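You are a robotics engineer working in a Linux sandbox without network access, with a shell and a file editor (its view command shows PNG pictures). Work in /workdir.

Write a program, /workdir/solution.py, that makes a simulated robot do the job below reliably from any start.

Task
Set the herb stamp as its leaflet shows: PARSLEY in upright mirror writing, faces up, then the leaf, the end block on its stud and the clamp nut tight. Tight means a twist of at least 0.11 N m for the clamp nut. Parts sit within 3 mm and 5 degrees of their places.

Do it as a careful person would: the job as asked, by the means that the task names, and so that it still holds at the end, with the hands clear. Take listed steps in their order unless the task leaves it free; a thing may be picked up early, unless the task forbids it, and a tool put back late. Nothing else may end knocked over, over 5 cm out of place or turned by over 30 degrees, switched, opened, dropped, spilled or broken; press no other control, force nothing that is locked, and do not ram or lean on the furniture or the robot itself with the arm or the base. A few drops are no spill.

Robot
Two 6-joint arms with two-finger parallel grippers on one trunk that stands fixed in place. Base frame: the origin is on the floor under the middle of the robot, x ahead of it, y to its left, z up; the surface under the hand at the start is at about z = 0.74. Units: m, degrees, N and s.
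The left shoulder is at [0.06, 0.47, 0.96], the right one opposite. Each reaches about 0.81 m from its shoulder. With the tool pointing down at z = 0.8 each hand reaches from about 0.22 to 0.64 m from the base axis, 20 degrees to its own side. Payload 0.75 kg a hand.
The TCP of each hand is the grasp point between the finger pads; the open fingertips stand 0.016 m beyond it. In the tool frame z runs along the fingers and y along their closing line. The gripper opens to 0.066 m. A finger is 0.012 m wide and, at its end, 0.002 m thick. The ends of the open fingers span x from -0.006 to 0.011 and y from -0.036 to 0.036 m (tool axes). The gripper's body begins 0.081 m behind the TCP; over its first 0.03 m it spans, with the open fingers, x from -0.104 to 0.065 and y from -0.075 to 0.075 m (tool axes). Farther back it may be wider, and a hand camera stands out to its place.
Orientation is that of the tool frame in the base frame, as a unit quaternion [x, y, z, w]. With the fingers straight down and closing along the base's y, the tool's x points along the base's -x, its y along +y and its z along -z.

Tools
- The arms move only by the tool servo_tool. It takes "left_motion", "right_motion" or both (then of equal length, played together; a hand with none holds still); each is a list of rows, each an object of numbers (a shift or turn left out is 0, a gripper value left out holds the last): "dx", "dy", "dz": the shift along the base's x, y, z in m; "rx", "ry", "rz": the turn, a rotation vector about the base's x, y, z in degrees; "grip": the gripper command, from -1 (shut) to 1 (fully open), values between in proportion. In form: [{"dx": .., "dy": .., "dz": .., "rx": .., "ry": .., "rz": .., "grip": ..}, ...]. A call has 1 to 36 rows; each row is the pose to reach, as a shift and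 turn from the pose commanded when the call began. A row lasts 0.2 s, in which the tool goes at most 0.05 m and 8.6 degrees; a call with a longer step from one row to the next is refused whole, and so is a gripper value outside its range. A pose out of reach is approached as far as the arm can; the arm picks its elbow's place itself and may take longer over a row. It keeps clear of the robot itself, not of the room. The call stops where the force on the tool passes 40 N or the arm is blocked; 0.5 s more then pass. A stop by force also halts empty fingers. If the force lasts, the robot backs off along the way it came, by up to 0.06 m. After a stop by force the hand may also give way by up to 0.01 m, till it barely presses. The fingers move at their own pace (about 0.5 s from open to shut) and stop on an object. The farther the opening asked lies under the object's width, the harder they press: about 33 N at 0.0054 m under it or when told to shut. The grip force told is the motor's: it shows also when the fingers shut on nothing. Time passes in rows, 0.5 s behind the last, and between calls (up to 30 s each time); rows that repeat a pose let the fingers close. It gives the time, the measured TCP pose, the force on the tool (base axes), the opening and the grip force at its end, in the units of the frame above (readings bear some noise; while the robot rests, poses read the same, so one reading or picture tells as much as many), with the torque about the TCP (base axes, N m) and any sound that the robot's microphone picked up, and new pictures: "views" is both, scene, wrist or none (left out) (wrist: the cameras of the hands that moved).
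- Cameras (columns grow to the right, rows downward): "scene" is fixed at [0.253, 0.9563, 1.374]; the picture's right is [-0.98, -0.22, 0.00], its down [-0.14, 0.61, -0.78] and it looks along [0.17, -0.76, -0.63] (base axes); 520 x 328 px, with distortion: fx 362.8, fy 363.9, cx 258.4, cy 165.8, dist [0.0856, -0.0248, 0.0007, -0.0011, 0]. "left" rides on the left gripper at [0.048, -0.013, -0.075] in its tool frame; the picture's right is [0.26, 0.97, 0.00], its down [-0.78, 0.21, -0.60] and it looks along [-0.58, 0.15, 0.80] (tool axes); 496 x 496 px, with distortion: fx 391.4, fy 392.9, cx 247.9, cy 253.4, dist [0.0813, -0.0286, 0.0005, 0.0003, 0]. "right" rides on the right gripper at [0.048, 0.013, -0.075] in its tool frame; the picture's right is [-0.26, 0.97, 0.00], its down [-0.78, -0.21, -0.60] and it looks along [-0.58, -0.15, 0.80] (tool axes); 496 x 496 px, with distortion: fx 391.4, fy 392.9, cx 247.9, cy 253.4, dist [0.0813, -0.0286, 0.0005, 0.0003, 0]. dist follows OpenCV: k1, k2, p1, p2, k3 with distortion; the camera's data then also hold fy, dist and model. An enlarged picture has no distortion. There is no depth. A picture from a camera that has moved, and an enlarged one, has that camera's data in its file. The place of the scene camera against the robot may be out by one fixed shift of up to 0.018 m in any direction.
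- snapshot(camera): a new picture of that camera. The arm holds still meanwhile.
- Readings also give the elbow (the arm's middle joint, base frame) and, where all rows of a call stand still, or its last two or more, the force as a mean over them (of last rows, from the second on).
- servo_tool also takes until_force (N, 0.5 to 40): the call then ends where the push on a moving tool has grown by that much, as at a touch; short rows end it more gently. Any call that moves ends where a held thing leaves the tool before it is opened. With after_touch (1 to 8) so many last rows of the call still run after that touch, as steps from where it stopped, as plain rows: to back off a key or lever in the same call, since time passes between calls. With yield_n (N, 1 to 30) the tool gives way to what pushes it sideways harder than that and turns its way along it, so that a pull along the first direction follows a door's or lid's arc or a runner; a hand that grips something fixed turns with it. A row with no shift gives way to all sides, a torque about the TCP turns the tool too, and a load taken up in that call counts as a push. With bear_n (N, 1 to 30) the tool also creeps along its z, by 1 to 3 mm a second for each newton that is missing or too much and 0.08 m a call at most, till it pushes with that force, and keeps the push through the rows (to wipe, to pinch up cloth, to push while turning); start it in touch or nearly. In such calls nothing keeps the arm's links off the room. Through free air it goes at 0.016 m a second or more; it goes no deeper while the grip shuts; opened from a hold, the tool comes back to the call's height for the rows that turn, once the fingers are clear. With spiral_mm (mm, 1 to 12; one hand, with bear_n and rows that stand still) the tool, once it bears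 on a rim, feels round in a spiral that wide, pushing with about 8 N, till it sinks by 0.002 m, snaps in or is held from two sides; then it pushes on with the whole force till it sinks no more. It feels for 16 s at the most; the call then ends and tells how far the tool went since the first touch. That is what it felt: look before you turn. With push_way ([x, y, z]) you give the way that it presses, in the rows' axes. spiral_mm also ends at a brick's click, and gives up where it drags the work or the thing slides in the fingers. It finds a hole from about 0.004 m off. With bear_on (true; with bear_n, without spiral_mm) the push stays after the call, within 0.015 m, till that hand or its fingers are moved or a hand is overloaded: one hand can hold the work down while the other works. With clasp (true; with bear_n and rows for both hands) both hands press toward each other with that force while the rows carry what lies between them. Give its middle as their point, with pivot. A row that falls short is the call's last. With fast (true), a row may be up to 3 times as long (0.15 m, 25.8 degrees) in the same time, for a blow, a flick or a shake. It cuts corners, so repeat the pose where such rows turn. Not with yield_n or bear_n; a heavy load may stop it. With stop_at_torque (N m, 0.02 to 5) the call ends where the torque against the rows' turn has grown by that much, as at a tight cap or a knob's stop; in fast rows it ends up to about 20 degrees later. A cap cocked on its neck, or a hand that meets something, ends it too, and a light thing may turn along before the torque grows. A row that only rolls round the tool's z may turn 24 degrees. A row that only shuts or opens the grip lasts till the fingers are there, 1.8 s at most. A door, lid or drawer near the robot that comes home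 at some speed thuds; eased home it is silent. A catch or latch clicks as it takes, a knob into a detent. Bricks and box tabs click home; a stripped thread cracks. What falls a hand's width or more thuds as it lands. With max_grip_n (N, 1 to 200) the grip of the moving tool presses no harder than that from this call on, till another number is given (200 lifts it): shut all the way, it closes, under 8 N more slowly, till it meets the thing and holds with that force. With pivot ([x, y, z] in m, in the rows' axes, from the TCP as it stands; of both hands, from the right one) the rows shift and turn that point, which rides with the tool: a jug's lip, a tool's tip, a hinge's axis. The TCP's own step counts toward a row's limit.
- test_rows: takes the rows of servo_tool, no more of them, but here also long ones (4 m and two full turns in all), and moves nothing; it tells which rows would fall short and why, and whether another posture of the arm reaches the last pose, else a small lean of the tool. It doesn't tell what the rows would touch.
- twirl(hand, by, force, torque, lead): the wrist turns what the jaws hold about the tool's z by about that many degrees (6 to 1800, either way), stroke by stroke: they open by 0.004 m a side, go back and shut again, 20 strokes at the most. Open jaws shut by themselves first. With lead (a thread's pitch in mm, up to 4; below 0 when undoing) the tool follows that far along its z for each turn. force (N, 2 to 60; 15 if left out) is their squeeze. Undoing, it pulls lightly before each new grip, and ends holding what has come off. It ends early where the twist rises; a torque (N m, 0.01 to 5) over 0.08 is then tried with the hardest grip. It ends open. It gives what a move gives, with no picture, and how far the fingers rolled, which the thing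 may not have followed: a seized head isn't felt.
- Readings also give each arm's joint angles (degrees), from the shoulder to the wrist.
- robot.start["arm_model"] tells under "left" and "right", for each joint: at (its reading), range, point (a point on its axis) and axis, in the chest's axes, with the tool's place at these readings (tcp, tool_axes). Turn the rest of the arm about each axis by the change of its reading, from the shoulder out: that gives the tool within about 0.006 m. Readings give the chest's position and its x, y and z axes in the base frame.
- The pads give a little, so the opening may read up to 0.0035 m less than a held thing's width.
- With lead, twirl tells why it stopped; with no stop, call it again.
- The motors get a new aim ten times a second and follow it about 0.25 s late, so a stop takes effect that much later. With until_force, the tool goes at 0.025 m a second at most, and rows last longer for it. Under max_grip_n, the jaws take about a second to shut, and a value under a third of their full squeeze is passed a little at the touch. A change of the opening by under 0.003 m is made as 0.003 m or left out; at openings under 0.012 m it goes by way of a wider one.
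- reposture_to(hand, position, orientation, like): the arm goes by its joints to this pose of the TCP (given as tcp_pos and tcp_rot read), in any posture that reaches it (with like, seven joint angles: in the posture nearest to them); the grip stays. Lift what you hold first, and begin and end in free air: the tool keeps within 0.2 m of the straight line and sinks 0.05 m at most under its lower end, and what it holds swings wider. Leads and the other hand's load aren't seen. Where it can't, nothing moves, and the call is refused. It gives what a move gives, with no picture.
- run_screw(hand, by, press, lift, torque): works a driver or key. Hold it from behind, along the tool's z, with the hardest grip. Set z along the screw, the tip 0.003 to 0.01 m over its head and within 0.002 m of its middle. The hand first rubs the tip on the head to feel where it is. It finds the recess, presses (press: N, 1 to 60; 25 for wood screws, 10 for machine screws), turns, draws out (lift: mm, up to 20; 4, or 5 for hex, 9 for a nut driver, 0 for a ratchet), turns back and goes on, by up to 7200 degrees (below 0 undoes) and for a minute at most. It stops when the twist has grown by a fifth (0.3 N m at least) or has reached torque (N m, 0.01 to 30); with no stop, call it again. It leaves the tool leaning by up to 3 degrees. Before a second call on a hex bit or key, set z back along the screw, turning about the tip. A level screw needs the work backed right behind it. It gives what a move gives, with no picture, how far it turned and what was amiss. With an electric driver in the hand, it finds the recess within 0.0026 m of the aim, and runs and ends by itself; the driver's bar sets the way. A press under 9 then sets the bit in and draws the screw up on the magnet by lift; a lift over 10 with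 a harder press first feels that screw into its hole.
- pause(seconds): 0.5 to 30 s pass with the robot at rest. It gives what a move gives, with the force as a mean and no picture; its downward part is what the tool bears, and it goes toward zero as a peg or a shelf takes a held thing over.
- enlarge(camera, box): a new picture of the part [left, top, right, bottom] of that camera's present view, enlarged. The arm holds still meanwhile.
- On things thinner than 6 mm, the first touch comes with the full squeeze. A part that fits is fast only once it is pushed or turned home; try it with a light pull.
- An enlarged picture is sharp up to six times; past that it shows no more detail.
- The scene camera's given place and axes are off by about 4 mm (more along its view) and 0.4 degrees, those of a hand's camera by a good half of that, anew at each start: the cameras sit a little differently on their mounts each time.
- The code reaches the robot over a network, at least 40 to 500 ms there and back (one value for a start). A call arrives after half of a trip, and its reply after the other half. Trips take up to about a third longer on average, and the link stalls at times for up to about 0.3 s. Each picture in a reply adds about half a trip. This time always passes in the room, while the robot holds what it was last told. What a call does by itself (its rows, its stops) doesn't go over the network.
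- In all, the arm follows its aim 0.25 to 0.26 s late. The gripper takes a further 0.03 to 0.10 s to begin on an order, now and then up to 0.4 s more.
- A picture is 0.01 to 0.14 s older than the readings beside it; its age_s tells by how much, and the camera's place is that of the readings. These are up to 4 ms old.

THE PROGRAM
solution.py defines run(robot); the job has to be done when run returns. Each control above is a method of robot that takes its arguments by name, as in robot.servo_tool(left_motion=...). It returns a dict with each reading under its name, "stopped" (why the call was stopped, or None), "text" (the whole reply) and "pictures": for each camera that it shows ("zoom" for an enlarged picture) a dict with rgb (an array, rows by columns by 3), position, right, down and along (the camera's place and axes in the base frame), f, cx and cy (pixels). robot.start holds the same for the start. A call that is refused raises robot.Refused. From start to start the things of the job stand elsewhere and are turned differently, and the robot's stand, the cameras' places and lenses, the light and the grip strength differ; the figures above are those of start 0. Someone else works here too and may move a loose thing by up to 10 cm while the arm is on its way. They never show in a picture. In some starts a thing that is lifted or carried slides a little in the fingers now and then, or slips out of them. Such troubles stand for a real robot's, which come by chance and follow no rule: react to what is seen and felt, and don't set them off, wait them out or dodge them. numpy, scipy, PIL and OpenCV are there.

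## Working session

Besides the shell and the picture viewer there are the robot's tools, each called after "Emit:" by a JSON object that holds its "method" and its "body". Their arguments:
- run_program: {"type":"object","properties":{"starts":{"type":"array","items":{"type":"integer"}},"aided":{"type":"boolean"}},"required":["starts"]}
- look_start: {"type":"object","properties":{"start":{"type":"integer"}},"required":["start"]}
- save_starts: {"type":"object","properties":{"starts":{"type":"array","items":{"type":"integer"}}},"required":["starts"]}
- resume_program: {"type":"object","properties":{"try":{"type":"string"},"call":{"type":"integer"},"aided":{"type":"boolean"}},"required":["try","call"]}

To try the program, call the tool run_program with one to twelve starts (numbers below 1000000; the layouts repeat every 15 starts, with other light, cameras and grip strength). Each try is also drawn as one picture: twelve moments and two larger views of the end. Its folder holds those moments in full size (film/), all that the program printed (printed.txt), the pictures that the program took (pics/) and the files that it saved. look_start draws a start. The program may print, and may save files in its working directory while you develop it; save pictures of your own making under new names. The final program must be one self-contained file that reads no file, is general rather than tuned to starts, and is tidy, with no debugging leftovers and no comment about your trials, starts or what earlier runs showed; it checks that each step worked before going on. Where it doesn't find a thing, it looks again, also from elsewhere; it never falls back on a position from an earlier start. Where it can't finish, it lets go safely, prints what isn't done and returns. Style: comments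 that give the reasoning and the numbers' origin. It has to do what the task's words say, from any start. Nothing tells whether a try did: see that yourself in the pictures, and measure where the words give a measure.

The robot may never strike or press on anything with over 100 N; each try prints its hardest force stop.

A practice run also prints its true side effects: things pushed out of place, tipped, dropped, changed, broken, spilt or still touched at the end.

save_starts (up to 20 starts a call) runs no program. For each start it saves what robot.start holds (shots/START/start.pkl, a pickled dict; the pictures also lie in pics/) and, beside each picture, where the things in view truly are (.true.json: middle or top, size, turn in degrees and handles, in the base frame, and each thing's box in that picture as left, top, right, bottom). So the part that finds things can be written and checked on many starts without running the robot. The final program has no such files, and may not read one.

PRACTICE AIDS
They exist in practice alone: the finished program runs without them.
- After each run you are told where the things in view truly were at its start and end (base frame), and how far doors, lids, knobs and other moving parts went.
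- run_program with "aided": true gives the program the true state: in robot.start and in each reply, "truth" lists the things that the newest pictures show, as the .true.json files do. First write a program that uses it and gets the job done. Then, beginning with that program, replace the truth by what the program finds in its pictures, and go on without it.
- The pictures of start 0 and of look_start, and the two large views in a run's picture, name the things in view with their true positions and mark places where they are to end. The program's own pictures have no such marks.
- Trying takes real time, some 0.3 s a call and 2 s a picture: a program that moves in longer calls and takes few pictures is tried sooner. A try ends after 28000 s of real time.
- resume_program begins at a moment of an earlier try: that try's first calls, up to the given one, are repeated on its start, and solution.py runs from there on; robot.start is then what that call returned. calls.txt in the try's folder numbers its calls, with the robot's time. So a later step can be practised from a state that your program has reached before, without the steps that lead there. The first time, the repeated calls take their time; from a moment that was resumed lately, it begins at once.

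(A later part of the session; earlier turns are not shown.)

```bash
cd /workdir; cat src/45_find* src/70_bench*
```

```text
# ---------------------------------------------------------------------------------------------
# Finding things in pictures
# ---------------------------------------------------------------------------------------------

class Grid:
    """A level raster over the table: columns run along x, rows along y."""

    def __init__(self, low, high, scale):
        self.low, self.scale = np.array(low[:2], float), scale
        self.xy = np.dstack(np.meshgrid(*(np.arange(a, b + 1e-6, 1 / scale)
                                          for a, b in zip(low[:2], high[:2]))))

    def points(self, z):
        return np.dstack([self.xy, np.full(self.xy.shape[:2], z)])

    def cells(self, points):
        return (np.asarray(points)[..., :2] - self.low) * self.scale

    def lay(self, view, image, z):
        """The view's image, laid on the level z."""
        shrink = view.scale_at(self.points(z).mean((0, 1))) / self.scale
        return sample(blur(image, 0.4 * shrink) if shrink > 1.5 else image, view.project(self.points(z)))


def around(point, radius, scale):
    return Grid(np.asarray(point[:2]) - radius, np.asarray(point[:2]) + radius, scale)


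def paint(image, cells, value):
    cv2.fillConvexPoly(image, cv2.convexHull(np.round(cells).astype(np.int32)), float(value))


def correlation(a, b):
    a, b = a - a.mean(), b - b.mean()
    return float(a @ b / (np.linalg.norm(a) * np.linalg.norm(b) + 1e-6))


def face_likeness(view, block, pose, screens=()):
    """How well the red in the picture matches the block's glyph, from -1 to 1."""
    grid = Grid((-8, -10.5), (8, 10.5), 3.0)
    spots = grid.points(block.body).reshape(-1, 3)
    red = np.maximum(block.behind_face(spots, apply(inverse(pose), view.eye)), block.raised(spots[:, :2]))
    red = blur(red.reshape(grid.xy.shape[:2]), 3.0 * max(1.0 / view.scale_at(pose[:3, 3]), 0.2)).ravel()
    points = apply(pose, spots)
    shown = view.shows(points) & ~screened(view, points, screens, 1.0)
    if shown.mean() < (0.25 if screens else 0.6):
        return 0.0
    return correlation(red[shown], sample(view.map("r-g"), view.project(points[shown])))


class FaceReader:
    """Tells which glyph a red patch is, by trying each in every turn."""
    scale, radius, play = 1.5, 14, 2

    def __init__(self):
        self.tries = list(itertools.product(BLOCKS.values(), range(0, 360, 10)))
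        spots = around((0, 0), self.radius, self.scale).xy
        turned = [spots @ turn(EZ * yaw)[:2, :2] for _, yaw in self.tries]
        self.glyphs = np.array([blur(block.raised(xy), 0.8) for (block, _), xy in zip(self.tries, turned)])
        self.tops = np.array([(np.abs(xy) < (8.5, 11.5)).all(2).ravel() for xy in turned], np.float32)

    def guesses(self, view, point):
        """The likeliest blocks and poses, for a glyph whose flanks' middle is about at point."""
        grid = around(point, self.radius + self.play, self.scale)
        windows = np.lib.stride_tricks.sliding_window_view(
            grid.lay(view, view.map("r-g"), point[2]), self.glyphs.shape[1:])
        flat = windows.reshape(-1, self.tops.shape[1])
        # Seen aslant, the red flanks widen the strokes.
        slant = (view.eye - point)[1::-1] / (view.eye[2] - point[2]) * Block.relief / 2 * self.scale
        glyphs = np.max([np.roll(self.glyphs, np.round(k * slant).astype(int), (1, 2))
                         for k in (-1, 0, 1)], 0).reshape(len(self.tries), -1)
        area = self.tops.sum(1, keepdims=True)
        glyphs = unit(self.tops * (glyphs - (glyphs * self.tops).sum(1, keepdims=True) / area))
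        spread = self.tops @ flat.T ** 2 - (self.tops @ flat.T) ** 2 / area
        scores = glyphs @ flat.T / np.sqrt(np.maximum(spread, 0) + 0.1)
        taken = []
        for k in np.argsort(-scores.max(1)):
            block, yaw = self.tries[k]
            if scores[k].max() < max(0.5, scores.max() - 0.12) or len(taken) == 3:
                return
            if not any(block is b and abs(wrap(yaw - y)) < 45 for b, y in taken):
                taken.append((block, yaw))
                row, column = np.unravel_index(scores[k].argmax(), windows.shape[:2])
                x, y = point[:2] + np.array([column, row]) / self.scale - self.play
                yield block, frame(turn(EZ * yaw), (x, y, point[2] - Block.body - Block.relief / 2))

    def standing_blocks(self, view):
        """Fits of the blocks that stand face up in the view."""
        found = []
        for pixels in blobs(view.map("red") * view.clear > 0.35):
            point = view.on_level(pixels.mean(0), TABLE + 30)
            size = np.ptp(view.on_level(pixels, TABLE + 30), axis=0)[:2]
            if not 9 < size.max() < 34 or view.eye[2] - point[2] < 0.5 * np.linalg.norm(view.eye - point):
                continue
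            # The middle of a glyph's convex hull is close to the middle of its block.
            hull = cv2.moments(cv2.convexHull(pixels.astype(np.float32)))
            if hull["m00"] < 20:
                continue
            point = view.on_level(np.array([hull["m10"], hull["m01"]]) / hull["m00"], TABLE + 30)
            fits = []
            for block, pose in self.guesses(view, point):
                patch = view.patch(point - 12 * EZ, 34, np.clip(1.5 * view.scale_at(point), 2, 4))
                fits.append(fit_shape(patch, block, pose, (10, 10, 8, 3, 3, 10), reach=4.0))
                fits[-1].merit = face_likeness(view, block, fits[-1].pose)
            found += sorted(fits, key=lambda fit: -fit.merit)[:1]
        return found


def edge_field(rgb):
    """The picture's edges, as cosine and sine of twice their direction, at most 1 strong."""
    colour = np.log(blur(rgb, 0.8) + 20) @ CHANNELS
    dx, dy = (cv2.Sobel(colour, -1, *d) / 4 for d in ((1, 0), (0, 1)))
    field = np.dstack([(dx * dx - dy * dy).sum(2), (2 * dx * dy).sum(2)])
    return field / ((dx * dx + dy * dy).sum(2, keepdims=True) + 0.07 ** 2)


def shown_on(view, grid, z):
    """Where the view shows the level z, and steeply enough to be of use."""
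    way = unit(view.eye - grid.points(z))
    return cv2.erode(grid.lay(view, view.clear, z), disc(2)) * ramp(way[..., 2], 0.45, 0.6)


def search(view, shape, rest, near, radius, count, taken=()):
    """The poses (rest, turned and shifted) near a point where the view best shows the top face."""
    edges = shape.edges(apply(inverse(rest), 1e4 * EZ), 0.5)
    points, outward = apply(rest, edges[:, :3]), edges[:, 6:9] @ rest[:3, :3].T
    z = np.median(points[:, 2])
    level = (np.abs(points[:, 2] - z) < 1) & (edges[:, 9] != HOLE)
    points, outward = points[level] * (1, 1, 0), outward[level]
    reach = np.linalg.norm(points, axis=1).max()
    rough = around(near, radius + reach + 8, 0.2)
    shown = rough.xy[shown_on(view, rough, z) > 0.3]
    if len(shown) < 20:
        return []
    grid = Grid(shown.min(0) - 15, shown.max(0) + 15, 0.7 if reach < 50 else 0.4)
    # The top has its outline's edges, is of the right stuff, and is plain within.
    field = edge_field(grid.lay(view, view.rgb, z))
    fill = 0.4 * (grid.lay(view, view.map(shape.stuff), z) - 1) - 0.4 * np.linalg.norm(field, axis=2)
    maps = cv2.split(np.dstack([field, fill + 0.15]) * shown_on(view, grid, z)[..., None])
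    half, scores = int(reach * grid.scale) + 2, []
    yaws = np.arange(0, shape.symmetry, np.degrees(2.5 / grid.scale / reach))
    for yaw in yaws:
        cells = np.round((points @ turn(EZ * yaw).T)[:, :2] * grid.scale).astype(np.int32) + half
        angle = 2 * (np.arctan2(outward[:, 1], outward[:, 0]) + np.radians(yaw))
        cosine, sine, inside = np.zeros((3, 2 * half + 1, 2 * half + 1), np.float32)
        np.add.at(cosine, (cells[:, 1], cells[:, 0]), np.cos(angle) / len(cells))
        np.add.at(sine, (cells[:, 1], cells[:, 0]), np.sin(angle) / len(cells))
        paint(inside, cells, 1)
        inside = cv2.erode(inside, disc(2))
        scores.append(sum(cv2.filter2D(image, -1, kernel, borderType=cv2.BORDER_CONSTANT)
                          for image, kernel in zip(maps, (cosine, sine, inside / inside.sum()))))
    best, turns, found = np.max(scores, 0), np.argmax(scores, 0), []
    best[np.linalg.norm(grid.xy - near[:2], axis=2) > radius] = 0
    for point in taken:
        best[np.linalg.norm(grid.xy - point[:2], axis=2) < 18] = 0
    while len(found) < count and best.max() > 0.2:
        cell = np.unravel_index(best.argmax(), best.shape)
        found.append(frame(turn(EZ * yaws[turns[cell]]), (*grid.xy[cell], 0)) @ rest)
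        best[np.linalg.norm(grid.xy - grid.xy[cell], axis=2) < 6] = 0
    return found


class Tumbler:
    """Finds bare blocks that lie any way, by trying every turn at every place in all views at once."""
    scale, half, tile = 0.8, 17, 24

    def __init__(self):
        # A block at rest lies on a face or on an edge, so one of its axes is level.
        arc = np.radians(np.arange(0, 90, 11.25))
        ups = [np.roll((np.cos(angle), np.sin(angle), 0), k) for k in range(3) for angle in arc]
        self.turns = np.array([turn(EZ * yaw) @ turn(swing(up, EZ)) for up in ups for yaw in range(0, 360, 10)])
        size, rows = np.array([*Block.high[:2], Block.body / 2]), []
        for k, si, sj in itertools.product(range(3), (-1, 1), (-1, 1)):
            along, ni, nj = np.roll(np.eye(3), -k, 0) * [[1], [si], [sj]]
            rows += [(size * (ni + nj) + t * along, along, ni, nj) for t in np.arange(1.5 - size[k], size[k] - 1, 1.6)]
        # For each turn: the edge points with their directions and their two faces' normals, points
        # that fill the body, and how far the lowest corner is under the middle.
        self.edges = np.einsum("tij,pkj->ktpi", self.turns, np.array(rows))
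        self.core = np.einsum("tij,pj->tpi", self.turns, size * list(itertools.product((-0.7, 0, 0.7), repeat=3)))
        self.depth = np.abs(self.turns[:, 2]) @ size

    def templates(self, axes):
        """For a far camera with these axes, what each turn shows: its edge field and its filling."""
        def scatter(points, values):
            column, row = np.moveaxis(np.round(points[..., :2] * self.scale).astype(int) + self.half, -1, 0)
            cells = (np.arange(len(points))[:, None] * side + row) * side + column
            return np.bincount(cells.ravel(), values.ravel(), len(points) * side ** 2).reshape(len(points), -1)

        (at, along, ni, nj), core, side = self.edges @ axes, self.core @ axes, 2 * self.half + 1
        facing = (ni[..., 2] < -0.1).astype(int) + (nj[..., 2] < -0.1)
        weight = np.choose(facing, (0, 1.0, 0.5)) * np.linalg.norm(along[..., :2], axis=2)
        weight /= weight.sum(1, keepdims=True)
        twice = 2 * np.arctan2(along[..., 1], along[..., 0])
        return np.hstack([scatter(at, -weight * np.cos(twice)), scatter(at, -weight * np.sin(twice)),
                          scatter(core, np.full(core.shape[:2], 1 / core.shape[1]))]).astype(np.float32)

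    def scores(self, view, wood, middles):
        """How well the view shows each turn at each of these places, give or take a pixel."""
        patch = view.patch(middles.mean(0), 60, 2 * self.scale)
        rays = patch.eye + 300 * patch.ray(np.dstack(np.meshgrid(*map(np.arange, patch.clear.shape))))
        maps = np.dstack([blur(edge_field(patch.rgb), 1.6), 0.6 * (blur(sample(wood, view.project(rays)), 1.5) - 1)])
        windows = np.lib.stride_tricks.sliding_window_view(
            (maps * patch.clear[..., None])[::2, ::2].astype(np.float32), (2 * self.half + 1,) * 2, (0, 1))
        cells = np.clip(np.round(patch.project(middles) / 2).astype(int) - self.half, 1, len(windows) - 2)
        low, high = cells.min(0) - 1, cells.max(0) + 2
        windows = windows[low[1]:high[1], low[0]:high[0]]
        scores = windows.reshape(-1, windows[0, 0].size) @ self.templates(patch.pose[:3, :3]).T
        scores = maximum_filter(scores.reshape(*windows.shape[:2], -1), (3, 3, 1))
        return scores[cells[:, 1] - low[1], cells[:, 0] - low[0]]

    def guesses(self, views, woods, middles):
        """The likeliest poses with their middles among those given. woods tell for each view
        where it shows wood that may be the block's."""
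        shown, votes = [], 0
        for view, wood in zip(views, woods):
            uv, way = view.project(middles), unit(view.eye - middles)
            shown.append((sample(cv2.erode(view.clear, disc(10), borderValue=0), uv) > 0.99) & (way[:, 2] > 0.55))
            votes = votes + shown[-1] * sample(blur(wood, 5), uv)
        wooden = votes > 0.7 * np.maximum(np.sum(shown, 0), 1)
        middles, shown, found = middles[wooden], np.array(shown)[:, wooden], []
        tiles = middles[:, :2] // self.tile @ (1000, 1)
        for inside in (tiles == tile for tile in np.unique(tiles)):
            total = sum(shows[:, None] * self.scores(view, wood, middles[inside])
                        for view, wood, shows in zip(views, woods, shown[:, inside]) if shows.any())
            total /= shown[:, inside].sum(0)[:, None] + 0.5
            total[middles[inside, 2:] - self.depth < TABLE - 5] = 0
            for _ in range(2):
                place, k = np.unravel_index(total.argmax(), total.shape)
                found.append((total[place, k], frame(self.turns[k], middles[inside][place]) @ shift(z=-Block.body / 2)))
                total[:, (np.abs(np.einsum("tij,ij->tj", self.turns, self.turns[k])) > 0.94).all(1)] = 0
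        return [pose for _, pose in sorted(found, key=lambda pair: -pair[0])]


def resting(shape, up, level=TABLE):
    """The shape's pose over the origin when its direction up points upward."""
    R = turn(swing(up, EZ) if up[2] > -0.5 else 180 * EX)
    box = corners(shape.low, shape.high) @ R.T
    return frame(R, (*-box.mean(0)[:2], level - box[:, 2].min()))


def middle_of(shape, pose):
    return apply(pose, (shape.low + shape.high) / 2)


def close_up(view, shape, pose, margin=15):
    """The part of the view round the shape, enlarged so that its edges are a few pixels wide."""
    middle = middle_of(shape, pose)
    if shape is HOLDER:
        return view
    return view.patch(middle, np.linalg.norm(shape.high - shape.low) / 2 + margin,
                      np.clip(1.5 * view.scale_at(middle), 1.5, 4.5))


def track(view, shape, pose, slack, radius, screens=()):
    """The best fit of a shape that may have shifted by up to radius from that pose."""
    patch, middle = close_up(view, shape, pose, radius + 8), middle_of(shape, pose)
    edges, _ = seen_edges(patch, shape, pose, 1.5 * shape.step, screens)
    starts = [pose]
    if len(edges) >= 12:
        points, _, normal = edges_in_picture(patch, pose, edges)
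        twice = np.c_[normal[:, 0] ** 2 - normal[:, 1] ** 2, 2 * normal.prod(1)]
        field = blur(edge_field(patch.rgb) * patch.clear[..., None], 1.5)
        across = turn(swing(view.pose[:3, 2], middle - view.eye)) @ view.pose[:3, :2]
        shifts = around((0, 0), radius, 1.6).xy.reshape(-1, 2) @ across.T
        scores = (sample(field, patch.project(points + shifts[:, None])) * twice).sum((1, 2))
< truncated lines 268-379 >
    top = view.project(shares @ box[np.argsort(box[:, 2])[4:]] / shares.sum(1, keepdims=True) + 3 * EZ)
    stuff = view.map(shape.stuff)
    merit = ramp(sample(stuff, np.vstack([top, view.project(box)])).mean(), 0.15, 0.4)
    if shape is not BARE_BLOCK:
        return merit
    ring = ring_round(view, shape, pose)
    lighter = np.median(sample(view.map("light"), top)) - np.median(sample(view.map("light"), ring))
    stands_out = max(ramp(sample(stuff, ring).mean(), 0.8, 0.5), ramp(lighter, 0.1, 0.3))
    return merit * stands_out * ramp(sample(view.map("red"), top).mean(), 0.2, 0.08)


def with_face_at_red_end(view, pose):
    """Of a lying block's two ends, the face is at the one that shows red, else at the hidden one."""
    def redness(pose):
        relief = Grid((-6, -8), (6, 8), 1.0).points(Block.body + Block.relief - 0.5).reshape(-1, 3)
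        hidden = behind_box(relief, apply(inverse(pose), view.eye), Block.low, (*Block.high[:2], Block.body))
        return (sample(view.map("red"), view.project(apply(pose, relief[~hidden]))) - 0.1).sum()

    up = pose[2, :3]
    return max(pose, pose @ shift(z=Block.body / 2) @ frame(turn(180 * up)) @ shift(z=-Block.body / 2), key=redness)


def right_way_round(view, fit, screens=(), margin=0.0):
    """The holder, the end block, the leaf and the S look much the same when turned end for end.
    The fit is turned so if the evidence for that is greater by the margin."""
    if fit.shape.name not in ("holder", "end block", "leaf", "S"):
        return fit
    other = fit_shape(close_up(view, fit.shape, fit.pose), fit.shape, fit.pose @ frame(turn(180 * EZ)),
                      (2, 2, 2, 1, 1, 2), reach=3.0, screens=screens)
    gain = sum(other.evidence[k] - fit.evidence[k] for k in (GLYPH, HOLE, STUD))
    if isinstance(fit.shape, Block):
        gain += 5 * (face_likeness(view, fit.shape, other.pose) - face_likeness(view, fit.shape, fit.pose))
    return other if gain > margin else fit


class Bench:
    """The things of the job, the look-alikes near them, and how to tell each in a view."""
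    # The blocks on the letter board stand in pockets, about 8 mm above the table.
    in_pockets = ("T", "F", "V", "B")
    good_merit = 0.68

    def __init__(self):
        self.reader = FaceReader()
        self.blocks = {name: Thing(block, (TABLE + 8, 4.0) if name in self.in_pockets else (TABLE, 0.5))
                       for name, block in BLOCKS.items()}
        self.holder, self.end_block, self.nut = Thing(HOLDER), Thing(END_BLOCK), Thing(NUT)
        self.parts = [self.blocks[name] for name in (*"PARSLEY", "leaf")] + [self.end_block, self.nut]
        # misses are the places where a fallen thing was expected and not found.
        self.thumb_nuts, self.misses, self.floor = [], [], None
        # Where each part belongs, in the holder's axes. The blocks close up from the far end.
        for k, block in enumerate(self.parts[:8]):
            block.seat = shift(HOLDER.channel_x1 - (2 * k + 1) * Block.high[0], 0, HOLDER.floor)
        self.end_block.seat = shift(HOLDER.stud_x - END_BLOCK.hole_x, 0, HOLDER.floor)
        self.nut.seat = shift(HOLDER.stud_x, 0, HOLDER.floor + END_BLOCK.high[2])

    def known(self, *but):
        things = [*self.blocks.values(), self.holder, self.end_block, self.nut, *self.thumb_nuts]
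        return [thing for thing in things if thing.pose is not None and thing not in but]

    def standing(self, view):
        if view.blocks is None:
            view.blocks = [fit for fit in self.reader.standing_blocks(view) if fit.merit > 0.88]
        return view.blocks

    def sightings(self, view, thing, near, radius, posture):
        """Fits of what may be the thing within radius of near, each with a merit from 0 to 1."""
        shape, taken = thing.shape, []
        if shape is HOLDER and posture != STANDING:
            return []
        if shape is HOLDER and self.parts[0].in_place:
            return self.filled_holders(view)
        if isinstance(shape, Block) and posture == STANDING:
            return [fit for fit in self.standing(view) if fit.shape is shape]
        if isinstance(shape, Block):
            taken += [middle_of(fit.shape, fit.pose) for fit in self.standing(view)]
            taken += [other.middle for other in self.known(thing, self.holder) if not other.lost]
            shape, ups = BARE_BLOCK, [EX, EY, -EZ]
        else:
            ups = [EZ] * (posture != FALLEN) + [EY] * (posture != STANDING and shape is END_BLOCK)
        poses = [pose for up in ups
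                 for pose in search(view, shape, resting(shape, up), near, radius, 2 if posture == LEANING else 5, taken)]
        poses = [pose for pose in poses if middle_of(shape, pose)[0] > STAND[0] + 10]
        if shape is NUT and self.end_block.in_place and posture != FALLEN:
            poses += [self.holder.pose @ shift(z=z) @ thing.seat for z in (3, 10)]
        if isinstance(shape, Nut):
            others = [other for other in (self.nut, *self.thumb_nuts) if other is not thing]
            poses = [pose for pose in poses if all(flat_distance(pose[:3, 3], other.middle) > 30 for other in others)]
        if posture == LEANING:
            tilts = [turn(EZ * yaw) @ (angle, 0, 0) for angle in (13, 27) for yaw in range(0, 360, 60)]
            poses = [tilted(shape, pose, tilt) for pose in poses for tilt in tilts]
        fits = [self.examine(view, shape, pose) for pose in poses]
        return [fit for fit in fits if fit.merit + fit.credit > self.good_merit]

    def filled_holders(self, view):
        """A holder with blocks in it no longer looks like one, but they tell where it is."""
        found = []
        for fit in self.standing(view):
            block = self.blocks[fit.shape.name]
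            if block.in_place:
                pose = settled(HOLDER, fit.pose @ inverse(block.seat))
                found.append(track(view, HOLDER, pose, (6, 6, 3, 1, 1, 4), 8, self.screens(self.holder, pose)))
                found[-1].merit = found[-1].support * ramp(found[-1].seen, 0.1, 0.3)
        return found

    def examine(self, view, shape, pose):
        """Fits a shape that the search has proposed, and judges it."""
        patch, far = close_up(view, shape, pose), np.linalg.norm(pose[:3, 3] - view.eye)
        slack = (0.1 * far,) * 3 + (2, 2, 10)
        fit = fit_shape(patch, shape, pose, slack, reach=5.0 + 2.0 * (far < 200))
        if fit.support > 0.4:
            fit = right_way_round(view, fit)
        # A thing of another size comes out at a wrong height, by a share of its distance.
        fit.raised = (middle_of(shape, fit.pose) - middle_of(shape, pose))[2] / far
        fit.merit = (fit.support * colour_merit(patch, shape, fit.pose) * ramp(fit.seen, 0.3, 0.55)
                     * ramp(fit.raised, 0.25, 0.12) * ramp(fit.raised, -0.09, -0.05))
        if shape is not BARE_BLOCK:
            return fit
        if abs(pose[2, 2]) < 0.5:
            fit.pose = with_face_at_red_end(patch, fit.pose)
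        else:
            # A block seldom comes to stand on its glyph, and a lying one looks much like that.
            fit.merit *= 0.88
        # What passes for a block with a merit over 0.6 is a corner of something larger, with wood or
        # brass round a third of it or more. So such a fit is more credible if the table is all round it.
        ring = ring_round(patch, shape, fit.pose)
        joined = np.maximum(sample(patch.map("wood"), ring), 1 - sample(patch.clear, ring)).mean()
        fit.credit = 0.15 * ramp(joined, 0.3, 0.15) * ramp(abs(fit.raised), 0.07, 0.04) * ramp(fit.merit, 0.55, 0.65)
        return fit

    def find(self, thing, views, near, radius, postures=(STANDING, FALLEN)):
        """Sets the thing's pose from the best sighting in the views, and tells if there was one."""
        for posture in postures:
            groups = []
            for view in views:
                for fit in self.sightings(view, thing, near, radius, posture):
                    fit.view = view
                    group = next((g for g in groups if flat_distance(g[0].pose[:3, 3], fit.pose[:3, 3]) < 28), None)
                    groups.append([fit]) if group is None else group.append(fit)
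            groups = [(self.weigh(thing, group, posture), group) for group in groups]
            weight, group = max(groups, key=lambda pair: pair[0], default=(0, None))
            if weight > self.good_merit:
                self.note(thing, max(group, key=lambda fit: fit.merit * (1 + fit.seen)))
                return True
        return False

    def weigh(self, thing, group, posture):
        weight = max(fit.merit + fit.credit for fit in group) + 0.03 * (len({fit.view for fit in group}) - 1)
        if posture != STANDING:
            # What seemed to lie there, and didn't when seen from close by, gives way to other sightings.
            middle = middle_of(group[0].shape, group[0].pose)
            weight -= 0.07 * sum(flat_distance(middle, miss) < 25 for miss in self.misses)
        if thing is self.nut:
            # The thumb nuts are wider and taller, so they seem 3 to 9 % nearer than they are.
            weight -= 0.2 * ramp(np.median([fit.raised for fit in group]), 0.02, 0.08)
        return weight

    def note(self, thing, fit):
        thing.seen_at(fit)
        for part in self.parts:
            if part.in_place:
                part.pose = self.holder.pose @ part.seat

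    def at_holder(self, thing, margin):
        """Whether some of the thing is over the holder, or within the margin of it."""
        if thing is self.holder or thing.pose is None or self.holder.pose is None:
            return False
        spots = apply(inverse(self.holder.pose), np.vstack([thing.box(), thing.middle]))
        return (np.abs(spots[:, :2]) < HOLDER.high[:2] + margin).all(1).any()

    def screens(self, thing, holder_pose=None):
        """What may hide some of the holder, or of a thing close to it."""
        if thing is not self.holder and not self.at_holder(thing, 25):
            return []
        pose = self.holder.pose if holder_pose is None else holder_pose
        others = [part for part in self.parts if part is not thing and not part.lost and self.at_holder(part, 0)]
        boxes = WALLS * (thing is not self.holder) + [STUD_IN_HOLE] * (thing is self.end_block)
        return ([(part.shape, pose @ part.seat if part.in_place else part.pose) for part in others]
                + [(box, pose) for box in boxes])

    def follow(self, view, thing, radius, screens=()):
        """Brings the pose of a thing up to date that is expected within radius of where it was."""
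        screens = [*screens, *self.screens(thing)]
        fit = track(view, thing.model, thing.pose, (radius, radius, radius / 2, 1, 1, radius / 2), radius, screens)
        if fit.support > 0.5 and not (thing is self.holder and self.parts[0].in_place):
            fit = right_way_round(view, fit, screens, 0.15)
        if thing.model is BARE_BLOCK:
            # From close by, it may turn out to rest on another side than it seemed to.
            others = self.sightings(view, thing, thing.middle, radius + 8, FALLEN)
            fit = max([other for other in others if other.merit > fit.support + 0.1],
                      key=lambda other: other.merit, default=fit)
        if fit.borne_out:
            self.note(thing, fit)
            return True
        if self.find(thing, [view], thing.middle, 120) or self.find(thing, [view], thing.middle, 20, (LEANING,)):
            return True
        if not thing.upright:
            self.misses.append(thing.middle)
        return False

    def error(self, view, part, radius, screens=()):
        """The part's pose in the axes of its seat, or None if the view doesn't show it there."""
        seat = self.holder.pose @ part.seat
        slack = (0.5, 0.5, 3, 0.5, 0.5, 0.5) if part is self.nut else (radius, radius, 0.3, 0.5, 0.5, 3)
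        fit = track(view, part.shape, seat, slack, radius + 1, [*screens, *self.screens(part)])
        # In the row, little of a block's outline shows, but its glyph does.
        there = (face_likeness(view, part.shape, fit.pose, screens) > 0.6 if isinstance(part.shape, Block)
                 else fit.borne_out)
        return inverse(seat) @ fit.pose if there else None

    def sits(self, view, part):
        """Whether the view shows the part in its place. The channel itself keeps a part's turn
        within 4 degrees, and the nut can be off only by its height. Along the row the picture
        may be 2.5 mm out, but the end block fits only if the gaps add up to under 3 mm."""
        if (error := self.error(view, part, 3)) is None:
            return False
        x, y, z = error[:3, 3]
        part.short = -x
        return abs(x) < 4.5 and max(abs(y), z) < 2.3 and abs(heading(error[:3, 0])) < 6

    def follow_row(self, view, radius, screens):
        """From over the channel the holder's ends are hidden, so its place along its length is
        taken from the last block in sight. Tells whether that block is there."""
        for block in self.parts[7::-1]:
            if block.in_place and (seen_edges(view, block.shape, block.pose, 1.0, screens)[0][:, 9] == GLYPH).sum() > 35:
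                if (error := self.error(view, block, radius, screens)) is None:
                    return False
                gaps = max(block.short - self.parts[0].short, 0)
                self.note(self.holder, Fit(HOLDER, self.holder.pose @ shift(x=error[0, 3] + gaps)))
                break
        return True

    def over_stud(self, nut):
        place = apply(inverse(self.holder.pose), nut.pose[:3, 3])
        return flat_distance(place, nut.seat[:3, 3]) < 8 and HOLDER.rim < place[2] < HOLDER.stud_top + 1

    def on_stud(self, nut):
        return self.over_stud(nut) and nut.plumb

    def covered(self, part):
        """Whether another part lies on it."""
        return any(flat_distance(other.middle, part.middle) < 25 and other.middle[2] > part.middle[2] + 10
                   for other in self.parts if not other.lost)

    def stray(self, due):
        """A part, other than the one that is due, that lies in the holder or so close to it that
        the fingers would meet it. Those that were set last come out first."""
        return next((part for part in self.parts[::-1]
                     if part is not due and not part.in_place and self.at_holder(part, 8)), None)

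    def find_thumb_nuts(self, views):
        """Once the clamp nut is known, the other nuts are noted, lest they be taken for it later."""
        for other in [Thing(THUMB_NUT) for _ in range(3)]:
            if self.nut.lost or not self.find(other, views, MIDDLE, MOST, (STANDING,)):
                return
            self.thumb_nuts.append(other)

    def note_thumb_nut(self, pose):
        self.thumb_nuts.append(Thing(THUMB_NUT))
        self.thumb_nuts[-1].seen_at(Fit(THUMB_NUT, shift(*pose[:2, 3], TABLE)))
```

```bash
cd /workdir; cat src/90_job*
```

```text
# ---------------------------------------------------------------------------------------------
# Looking about, and handling things
# ---------------------------------------------------------------------------------------------

class Worker:
    def __init__(self, robot):
        self.hands = [Hand(robot, side) for side in ("left", "right")]
        self.bench, self.calibration = Bench(), Calibration(self.hands)
        self.planner = Planner(self.bench, self.hands)
        # By how much the pads give, as read on the last block.
        self.give = 1.0

    def park(self, hand):
        """Takes the hand out of the other's way and out of its sight."""
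        place = tool((260, np.sign(hand.shoulder[1]) * 600, HIGH), 0)
        if np.linalg.norm(hand.pose[:3, 3] - place[:3, 3]) > 40:
            hand.travel(place)

    def travel(self, hand, target, opening=None):
        for other in self.hands:
            if other is not hand:
                self.park(other)
        hand.travel(target, opening)

    def look_over(self, near, radius, height, hands=None):
        """Pictures that together show the table within radius of that point."""
        shots = []
        for hand, pose in self.planner.lookouts(near, radius, height, hands or self.hands):
            self.travel(hand, pose, FULL_OPENING)
            shots.append((hand, hand.shoot()))
        return shots

    def calibrate(self, shots):
        for hand, shot in shots:
            view = hand.develop(shot)
            for fit in self.bench.standing(view):
                self.calibration.add(view, fit, self.bench.blocks[fit.shape.name])
        if shots and self.calibration.sightings:
            self.calibration.solve()

    def more_landmarks(self, hand):
        """A hand that has seen too few blocks to know its tilt also looks at the nearest ones."""
        places = sorted(self.calibration.places.values(), key=lambda place: flat_distance(place, hand.shoulder))
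        if not places or np.diag(hand.offset_doubt)[3:5].max() < 0.9 ** 2:
            return []
        return self.look_over(np.mean(places[:4], axis=0), 190, HIGH, [hand])

    def survey(self, height, radius):
        """Finds everything on the table. The first time, it also calibrates cameras and arms."""
        bench, shots = self.bench, self.look_over(MIDDLE, radius, height)
        if bench.floor is None:
            for hand in self.hands:
                hand.calibrate_camera([shot for taker, shot in shots if taker is hand])
            self.calibrate(shots)
            for hand in self.hands:
                self.calibrate(self.more_landmarks(hand))
        views = [hand.develop(shot) for hand, shot in shots]
        for name in bench.in_pockets:
            bench.find(bench.blocks[name], views, MIDDLE, radius, (STANDING,))
        loose = [thing for thing in (bench.holder, *bench.parts) if not thing.in_place]
        # All that stands is found first, so that none of it is taken for something fallen.
        loose = [thing for thing in loose if not bench.find(thing, views, MIDDLE, radius, (STANDING,))]
        for thing in loose:
            thing.lost = True
        if bench.floor is None:
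            bench.find_thumb_nuts(views)
        # Fallen blocks look alike, so one that was seen lying keeps its name while it lies there.
        for thing in loose:
            if thing.pose is not None and not thing.upright:
                bench.find(thing, views, thing.middle, 30, (FALLEN,))
        for thing in loose:
            # Much can pass for a fallen thing, so one is believed only as far off as it can have tumbled.
            if thing.lost:
                bench.find(thing, views, *((MIDDLE, radius) if thing.pose is None else (thing.middle, 280)), (FALLEN,))
        bench.floor = Floor(views, bench.known())

    def seek(self, thing):
        """Looks for a thing round where it was, and then all over the table."""
        print("Looking for the", thing.name)
        views, postures = [], (STANDING, FALLEN)
        for radius, height in ((130, HIGH - 25), (200, HIGH)) * (thing.pose is not None):
            views += [hand.develop(shot) for hand, shot in self.look_over(thing.middle, radius, height)]
            if self.bench.find(thing, views, thing.middle, radius, postures):
                return
            postures = (STANDING, FALLEN, LEANING)
        for height, radius in ((HIGH - 25, MOST), (HIGH + 15, WHOLE)):
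            self.survey(height, radius)
            if not thing.lost:
                return
        raise Defeat(f"the {thing.name} is nowhere to be seen")

    def watch(self, hand, thing, radius, view=None):
        """Looks at the thing from where the hand is."""
        view = view or hand.look()
        if not self.bench.follow(view, thing, radius, hand.screens):
            thing.lost = True
            raise Trouble(f"the {thing.name} is not where it was")

    def watch_again(self, hand, thing, radius, view=None):
        """The same, for a move that was planned on the thing's being within radius of its place."""
        before = thing.pose
        self.watch(hand, thing, radius, view)
        if np.linalg.norm(apply(before, thing.corners) - thing.box(), axis=1).max() > 2 * radius:
            raise Trouble(f"the {thing.name} lies otherwise than it seemed to")

    def take(self, thing, grasp):
        hand = grasp.hand
        self.planner.failed.append(grasp.pose(thing))
        self.travel(hand, backed(grasp.pose(thing), HOVER), grasp.opening)
        self.watch_again(hand, thing, 12)
        hand.go(backed(grasp.pose(thing), 30), grasp.pose(thing), pace=12)
        self.watch_again(hand, thing, 5)
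        hand.close_in(grasp.pose(thing), (6 if thing.shape is HOLDER else 1.6, 2.5, 2.0))
        hand.shut()
        give = grasp.width - hand.opening
        if not -3.0 < give < 3.8:
            raise Trouble(f"the fingers missed the {thing.name}")
        if isinstance(thing.shape, Block):
            self.give = give
        # Across its flutes, the clamp nut is up to 0.9 mm narrower; a thumb nut is 2 mm wider than it.
        if thing.shape is NUT and give < self.give - 0.7 and not self.bench.at_holder(thing, 8):
            self.bench.note_thumb_nut(thing.pose)
            thing.lost = True
            raise Trouble("that was a thumb nut")
        self.planner.failed.pop()
        # The fingers have turned the thing square and pushed it into the middle.
        place = apply(inverse(hand.pose), thing.pose[:3, 3]) * (1, 0, 1) + grasp.hold[:3, 3] * EY
        hand.held, hand.hold, hand.grasp = thing, frame(grasp.hold[:3, :3], place), grasp

    def look_at_held(self, hand):
        """Measures how the thing sits in the fingers, where it may have slid by some millimetres.
        If the picture doesn't tell, the last measure stands."""
        thing, view = hand.held, hand.look()
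        if hand.empty:
            raise Trouble(f"the {thing.name} has slipped out")
        axes = np.kron(np.eye(2), hand.pose[:3, :3])
        slack = axes @ np.diag(np.square([4, 0.7, 4, 0.7, 5, 0.7])) @ axes.T
        fit = track(view, thing.model, hand.pose @ hand.hold, slack, 8)
        if fit.borne_out:
            hand.hold = inverse(hand.pose) @ fit.pose
        return view

    def let_go(self, hand):
        """The arm is first aimed at where it is, so that it doesn't spring on as the fingers open."""
        hand.move(hand.pose)
        thing, hand.held = hand.held, None
        thing.pose = settled(thing.shape, hand.pose @ hand.hold)
        hand.back_off(hand.grasp.opening)

    def put_down(self, hand, place):
        thing, planned = hand.held, place @ inverse(hand.hold)
        self.travel(hand, hand.raised(planned))
        self.look_at_held(hand)
        place = standing_at(thing.shape, planned @ hand.hold, middle_of(thing.shape, place)[:2])
        # The arm's height is known to within 8 mm. The lowest thing that can be in the way is 12 mm high.
        hand.go(shift(z=-3) @ place @ inverse(hand.hold), pace=10)
        if (hand.pose @ hand.hold)[2, 3] - place[2, 3] > 10:
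            self.planner.taken.append(place[:2, 3])
            raise Trouble(f"something lies where the {thing.name} was to go")
        self.let_go(hand)
        if thing.model is BARE_BLOCK:
            # Only now can its glyph be read, and that from above.
            thing.lost = True
        else:
            self.watch(hand, thing, 8)


# ---------------------------------------------------------------------------------------------
# The job
# ---------------------------------------------------------------------------------------------

class Job(Worker):
    # The nut's strokes use the last joint's range, but for 10 degrees at each end.
    stroke_end, nut_opening = JOINT_HIGH[5] - 10, 2 * NUT.radius + 12
    # What the last joint's own friction adds to a twist's reading, as read with open fingers.
    joint_twist = 0.035

    def __init__(self, robot):
        super().__init__(robot)
        # The hand that sets, and whether the stamp has been looked over since it was last touched.
        self.setter, self.checked = None, False
        # The twist that the nut took in each grip since it met its seat, and the yaw for the next grip.
        self.twists, self.next_yaw = [], 0.0

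    def awkward(self, hand):
        return awkwardness(hand, self.bench.holder.pose[:2, 3], heading(self.bench.holder.pose[:3, 0]))

    def choose_setter(self):
        """The hand that does the setting is the one for which the least has to be moved."""
        def toil(hand):
            drag = self.planner.dragging(hand)[0] if self.awkward(hand) > 0 else 0
            return 0.4 * drag + 100 * sum(beyond_reach(hand, part.middle[:2]) > 25 for part in self.bench.parts)
        self.setter = min(self.hands, key=toil)

    def ferry(self, thing, keep_off=()):
        """Brings a part to a free spot, upright and turned so that the setter can take it."""
        grasp, end = self.planner.ferrying(thing, self.setter, keep_off)
        if grasp is None:
            raise Defeat(f"the {thing.name} is out of reach")
        self.checked &= not self.bench.at_holder(thing, 8)
        self.take(thing, grasp)
        self.put_down(grasp.hand, end @ grasp.hold)

    def bring_holder(self):
        """The holder is too heavy to lift at arm's length, so it is drawn over the table."""
        holder, (_, grasp, path, in_the_way) = self.bench.holder, self.planner.dragging(self.setter)
        if grasp is None:
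            raise Defeat("the holder is out of reach")
        for part in in_the_way:
            self.ferry(part, [apply(pose, (x, 0, 0))[:2] for pose in path for x in range(-100, 101, 20)])
        self.take(holder, grasp)
        hand, rise = grasp.hand, shift(z=holder.pose[2, 3] - path[0][2, 3] + 0.5)
        self.checked = False
        hand.go(*[rise @ pose @ inverse(hand.hold) for pose in path[2::2]], pace=10)
        self.let_go(hand)
        self.watch(hand, holder, 12)

    def inspect(self):
        """Looks over the stamp. A part that isn't seen in its place is looked at from elsewhere."""
        hand, bench, views = self.setter, self.bench, []
        # A covered part can't be seen, and is kept where it was seen before.
        doubtful = [part for part in bench.parts if part.in_place and not bench.covered(part)]
        for x, radius in ((-55, 12), (-100, 5), (20, 5)):
            lookout = bench.holder.pose @ tool((x, 0, 105), 0)
            if hand.spare(lookout) > 1.5:
                self.travel(hand, lookout, FULL_OPENING)
                views.append(hand.look())
                self.watch(hand, bench.holder, radius, views[-1])
                doubtful = [part for part in doubtful if not bench.sits(views[-1], part)]
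                if not doubtful:
                    break
        self.checked = True
        if doubtful:
            # Whatever was set after it has to come out again.
            for part in bench.parts[bench.parts.index(doubtful[0]):]:
                part.in_place = False
            for part in doubtful:
                part.lost = not any(bench.follow(view, part, 8) for view in views)
            raise Trouble(f"the {doubtful[0].name} is not in its place")

    # --- Putting parts in. Poses are the held part's, in the holder's axes. ---

    def hold_at(self, *places, **options):
        hand = self.setter
        hand.go(*[self.bench.holder.pose @ place @ inverse(hand.hold) for place in places], **options)
        return self.held_at()

    def held_at(self):
        return (inverse(self.bench.holder.pose) @ self.setter.pose @ self.setter.hold)[:3, 3]

    def watch_holder(self, radius):
        """Part and holder are measured in the same picture, so the arm's errors drop out."""
        hand, bench = self.setter, self.bench
        view = self.look_at_held(hand)
        self.watch_again(hand, bench.holder, radius, view)
        if isinstance(hand.held.shape, Block) and not bench.follow_row(view, radius, hand.screens):
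            raise Trouble("the row is not where it was")

    def line_up(self, place, tolerance):
        """Carries the held part over the holder and lowers it to that pose."""
        hand, holder = self.setter, self.bench.holder
        self.travel(hand, hand.raised(holder.pose @ place @ inverse(hand.hold)))
        self.watch_holder(8)
        if angle_between(hand.hold[:3, 2], -EZ) > (6 if hand.held.shape is NUT else 14):
            raise Trouble(f"the {hand.held.name} has turned in the fingers")
        self.hold_at(place, pace=12)
        self.watch_holder(3)
        hand.close_in(holder.pose @ place @ inverse(hand.hold), tolerance)

    def set_block(self, block):
        """The channel leaves 0.4 mm a side, less than the arm is sure of. So the block goes in
        aslant: its low edge first, then sideways against the wall, then upright. That is done
        7 mm short of its place; it is then slid up against the row."""
        def place(x, y, z, roll=0):
            return block.seat @ frame(turn(EX * roll), (x, y, z))

        depth = HOLDER.rim - HOLDER.floor
        self.line_up(place(-7, 1.8, depth + 4, 9), (2.5, 1.2, 2.0))
        for sweep in (2.0, 4.0):
            self.hold_at(place(-7, 1.8, depth + 2, 9), place(-7, 1.8, depth - 1.8, 9), pace=3, touching=True)
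            self.hold_at(place(-7, -sweep, depth - 2.5, 9), place(-7, -sweep, 3, 4), place(-7, 0, 0.5),
                         pace=2, touching=True)
            self.look_at_held(self.setter)
            if self.held_at()[2] < HOLDER.floor + depth / 2:
                break
        else:
            raise Trouble(f"the {block.name} stays on the rim")
        # Across its own line the arm pushes with only 0.35 N per mm, and a wall's rub holds the
        # block back. So it is wagged, and aimed ever farther till it has closed up the row.
        short = np.inf
        for beyond in (2, 4, 7, 11, 15):
            wag = [place(beyond, y, 2) for y in (1, -1, 0)]
            before, short = short, block.seat[0, 3] - self.hold_at(*wag, pace=2, touching=True)[0]
            if short < 0.2 or before - 0.3 < short < 1:
                break
        # A pressed row is a spring, which would throw the block over as the fingers open. In easing
        # off, the arm goes about 0.5 mm farther than it is told.
        self.hold_at(*[place(0.5, y, 0.5) for y in (0.7, -0.7, 0)], pace=2, touching=True)

    def set_on_stud(self, part):
        """The hole leaves under a millimetre. If the part lands on the stud's top, it is rubbed
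        round on it in growing circles, pressed by the arm's springiness, till it sinks."""
        entry = shift(*part.seat[:2, 3], HOLDER.stud_top)
        self.line_up(shift(z=3) @ entry, (0.8, 0.8, 2.0))
        pressed = shift(z=-4.5) @ entry
        for radius in (0, 1.0, 1.6, 2.4, 3.2):
            circle = [shift(*turn(EZ * angle) @ (radius, 0, 0)) @ pressed for angle in range(0, 361, 45) if radius]
            miss = self.hold_at(*circle, pressed, pace=0.9 if radius else 2, touching=True) - entry[:3, 3]
            # The nut sinks 3 mm before its thread begins.
            if miss[2] < -1.8:
                return
            pressed = shift(*np.clip(-miss[:2], -2.5, 2.5)) @ pressed
        raise Trouble(f"the {part.name} doesn't go on the stud")

    def set_end_block(self, part):
        """It is let down till the fingertips meet the rim; the stud guides it the rest of the way."""
        self.set_on_stud(part)
        for twists in ((0,), (2, -2, 0), (4, -4, 0)):
            places = [shift(z=2.5) @ part.seat @ frame(turn(EZ * twist)) for twist in twists]
            if self.hold_at(*places, pace=3, touching=True)[2] < HOLDER.rim - 1:
                return
        # The row may be too long, so its last block is set and pushed up once more.
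        self.bench.blocks["leaf"].in_place = False
        raise Trouble("the end block stays on the rim")

    def set_part(self, part, grasp):
        hand = self.setter
        self.take(part, grasp)
        self.checked = False
        if part.shape is NUT:
            # It is round, so it can go on with the camera looking along the holder.
            hand.hold[:3, :3] = DOWN
            self.set_on_stud(part)
            # The rubbing has left the joints strained, and the hand would creep up or down.
            hand.go(shift(z=-1) @ hand.pose)
            part.pose, hand.held = shift(*apply(hand.pose, hand.hold[:3, 3])), None
            self.tighten()
            return
        (self.set_end_block if part.shape is END_BLOCK else self.set_block)(part)
        self.let_go(hand)
        part.in_place = True

    # --- The nut ---

    def grip_nut(self):
        """Takes the nut on its stud in line with the last joint, the fingertips 5 mm over the end block."""
        hand, nut, holder = self.setter, self.bench.nut, self.bench.holder
        self.watch(hand, nut, 5)
        if not self.bench.on_stud(nut):
            raise Trouble("the clamp nut is off its stud")
        # Each stroke drags the holder a little, and the nut tells by how much.
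        drag = (nut.pose - holder.pose @ nut.seat)[:2, 3]
        self.bench.note(holder, Fit(HOLDER, shift(*drag) @ holder.pose))
        height = (holder.pose @ nut.seat)[2, 3] + 5 + TIP_NEAR[2]
        target = tool((*nut.pose[:2, 3], height), yaw_of(hand.pose)) @ shift(x=-1)
        hand.close_in(target, (1.3, 2.0, 1.8))
        hand.shut()
        if hand.opening < 2 * NUT.radius - 5:
            raise Trouble("the fingers missed the clamp nut")

    def run_down(self):
        """Turns the nut to its seat, which takes 6.4 turns. The fingers open only a little between
        the strokes, so that they pass the leaf."""
        hand, nut = self.setter, self.bench.nut
        for _ in range(12):
            # A stroke brings it down by 1.1 mm, and its height is seen to about 2 mm. Near its seat
            # the stop is set finer, as a weak grip slips round the flutes at 0.15 N m.
            near_seat = (inverse(self.bench.holder.pose @ nut.seat) @ nut.pose)[2, 3] < 3.5
            if hand.roll(self.stroke_end, sink=2.0, stop_at_torque=0.1 if near_seat else 0.15):
                if hand.empty:
                    raise Trouble("the fingers have lost the clamp nut")
                if near_seat:
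                    return
                hand.roll(-self.stroke_end, sink=-2.0)
                raise Trouble("the clamp nut bound before it was down, and has been turned back")
            hand.grip(self.nut_opening)
            hand.roll(-self.stroke_end, sink=-2.0)
            self.grip_nut()
        raise Trouble("the clamp nut doesn't meet its seat")

    def twist_home(self):
        """After a stop the wrist turns back a little, so the last twist is made in small steps and
        measured. It is given up at the first slip, which would work the nut out of the fingers."""
        hand, readings, width = self.setter, [], self.setter.opening
        self.twists.append(0.0)
        for _ in range(8):
            roll = hand.backward(hand.command)[5] + 1.5
            if roll > JOINT_HIGH[5] or hand.roll(roll) or hand.opening < width - 0.6:
                return
            # One reading may be off by 0.04 N m, so three are averaged.
            readings.append(hand.twist - self.joint_twist)
            twist = sum(readings[-3:]) / 3
            gain = twist - self.twists[-1]
            self.twists[-1] += max(gain, 0)
            if twist > 0.22 or gain < (0.005 if self.tight else -0.025):
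                return

    @property
    def tight(self):
        """The aim is to pass the task's 0.11 N m by a good margin. If the grip is too weak for
        that in several tries, the reading's noise will do as a margin."""
        return max(self.twists, default=0) > max(0.165 - 0.01 * len(self.twists), 0.13)

    def tighten(self):
        """Begins with the nut in the fingers, on its stud."""
        self.checked = False
        if len(self.twists) > 10:
            raise Defeat(f"the clamp nut takes only {max(self.twists):.2f} N m in this grip")
        if self.twists:
            self.twist_home()
        # A nut that turns freely takes 0.025 N m.
        if not self.twists or self.twists[-1] < 0.06 and not self.tight:
            self.run_down()
            self.twist_home()
        # The nut has twelve flutes, and the fingers hold twice as well before a ridge as behind it.
        # They have slipped by some 7 degrees, so the next grip is half a flute on from this one.
        self.next_yaw = yaw_of(self.setter.pose) - 8
        self.setter.back_off(self.nut_opening)
        self.bench.nut.in_place = self.tight

    def tighten_again(self):
        hand, nut = self.setter, self.bench.nut
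        yaw = self.next_yaw + 30 * round((heading(self.bench.holder.pose[:3, 0]) - self.next_yaw) / 30)
        self.travel(hand, backed(tool(nut.middle, yaw), HOVER), self.nut_opening)
        self.watch(hand, nut, 8)
        hand.go(tool(nut.middle + 14 * EZ, yaw_of(hand.pose)), pace=12)
        self.grip_nut()
        self.tighten()

    # --- The whole ---

    def step(self):
        """Does the next thing that is to be done, and tells whether there was any."""
        bench = self.bench
        lost = next((thing for thing in (bench.holder, *bench.parts) if thing.lost), None)
        part = next((part for part in bench.parts if not part.in_place), None)
        if lost:
            self.seek(lost)
        elif self.setter is None:
            self.choose_setter()
        elif self.awkward(self.setter) > (10 if part is bench.parts[0] else 30):
            self.bring_holder()
        elif not self.checked:
            self.inspect()
        elif part is None:
            return False
        elif bench.on_stud(bench.nut):
            if part is not bench.nut:
                raise Defeat(f"the nut is on, but the {part.name} is not in its place")
            self.tighten_again()
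        elif stray := bench.stray(part):
            self.ferry(stray)
        elif grasp := self.planner.setting_grasp(part, self.setter):
            self.set_part(part, grasp)
        else:
            self.ferry(part)
        return True

    def recover(self):
        """Empties the hands and takes them up from the table."""
        self.checked = False
        for hand in self.hands:
            thing = hand.held
            if thing and hand.empty:
                thing.pose, thing.lost, hand.held = hand.pose @ hand.hold, True, None
                # It may still hang by an edge, and would then be carried off.
                hand.grip(20)
            elif thing is self.bench.holder:
                self.let_go(hand)
                thing.lost = True
            elif thing:
                end = self.planner.ferrying(thing, self.setter, held=hand.grasp)[1]
                self.put_down(hand, thing.pose if end is None else end @ hand.grasp.hold)
            if apply(hand.pose, TIP_FAR)[2] < CARRY - 15:
                hand.back_off(min(max(hand.opening, 24) + 14, FULL_OPENING))

    def work(self):
        """Without mishaps the job takes about 35 steps."""
        troubles = 0
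        for _ in range(100):
            try:
                if troubles:
                    self.recover()
                if self.bench.floor is None:
                    self.survey(HIGH, MOST)
                elif not self.step():
                    return
                troubles = 0
            except Trouble as trouble:
                print("Trouble:", trouble)
                troubles += 1
                if troubles > 7 or sum(hand.bumps for hand in self.hands) > 4:
                    raise Defeat(str(trouble)) from trouble
        raise Defeat("too much went wrong")

    def withdraw(self):
        for _ in range(3):
            try:
                self.recover()
                for hand in self.hands:
                    self.park(hand)
                return
            except Trouble as trouble:
                print("Trouble:", trouble)


def run(robot):
    job = Job(robot)
    try:
        job.work()
        print(f"The stamp is set, and the clamp nut took a twist of {max(job.twists):.2f} N m.")
    except Defeat as defeat:
        print(f"Not done, as {defeat}. Still to be set:",
              ", ".join(part.name for part in job.bench.parts if not part.in_place))
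    job.withdraw()
```

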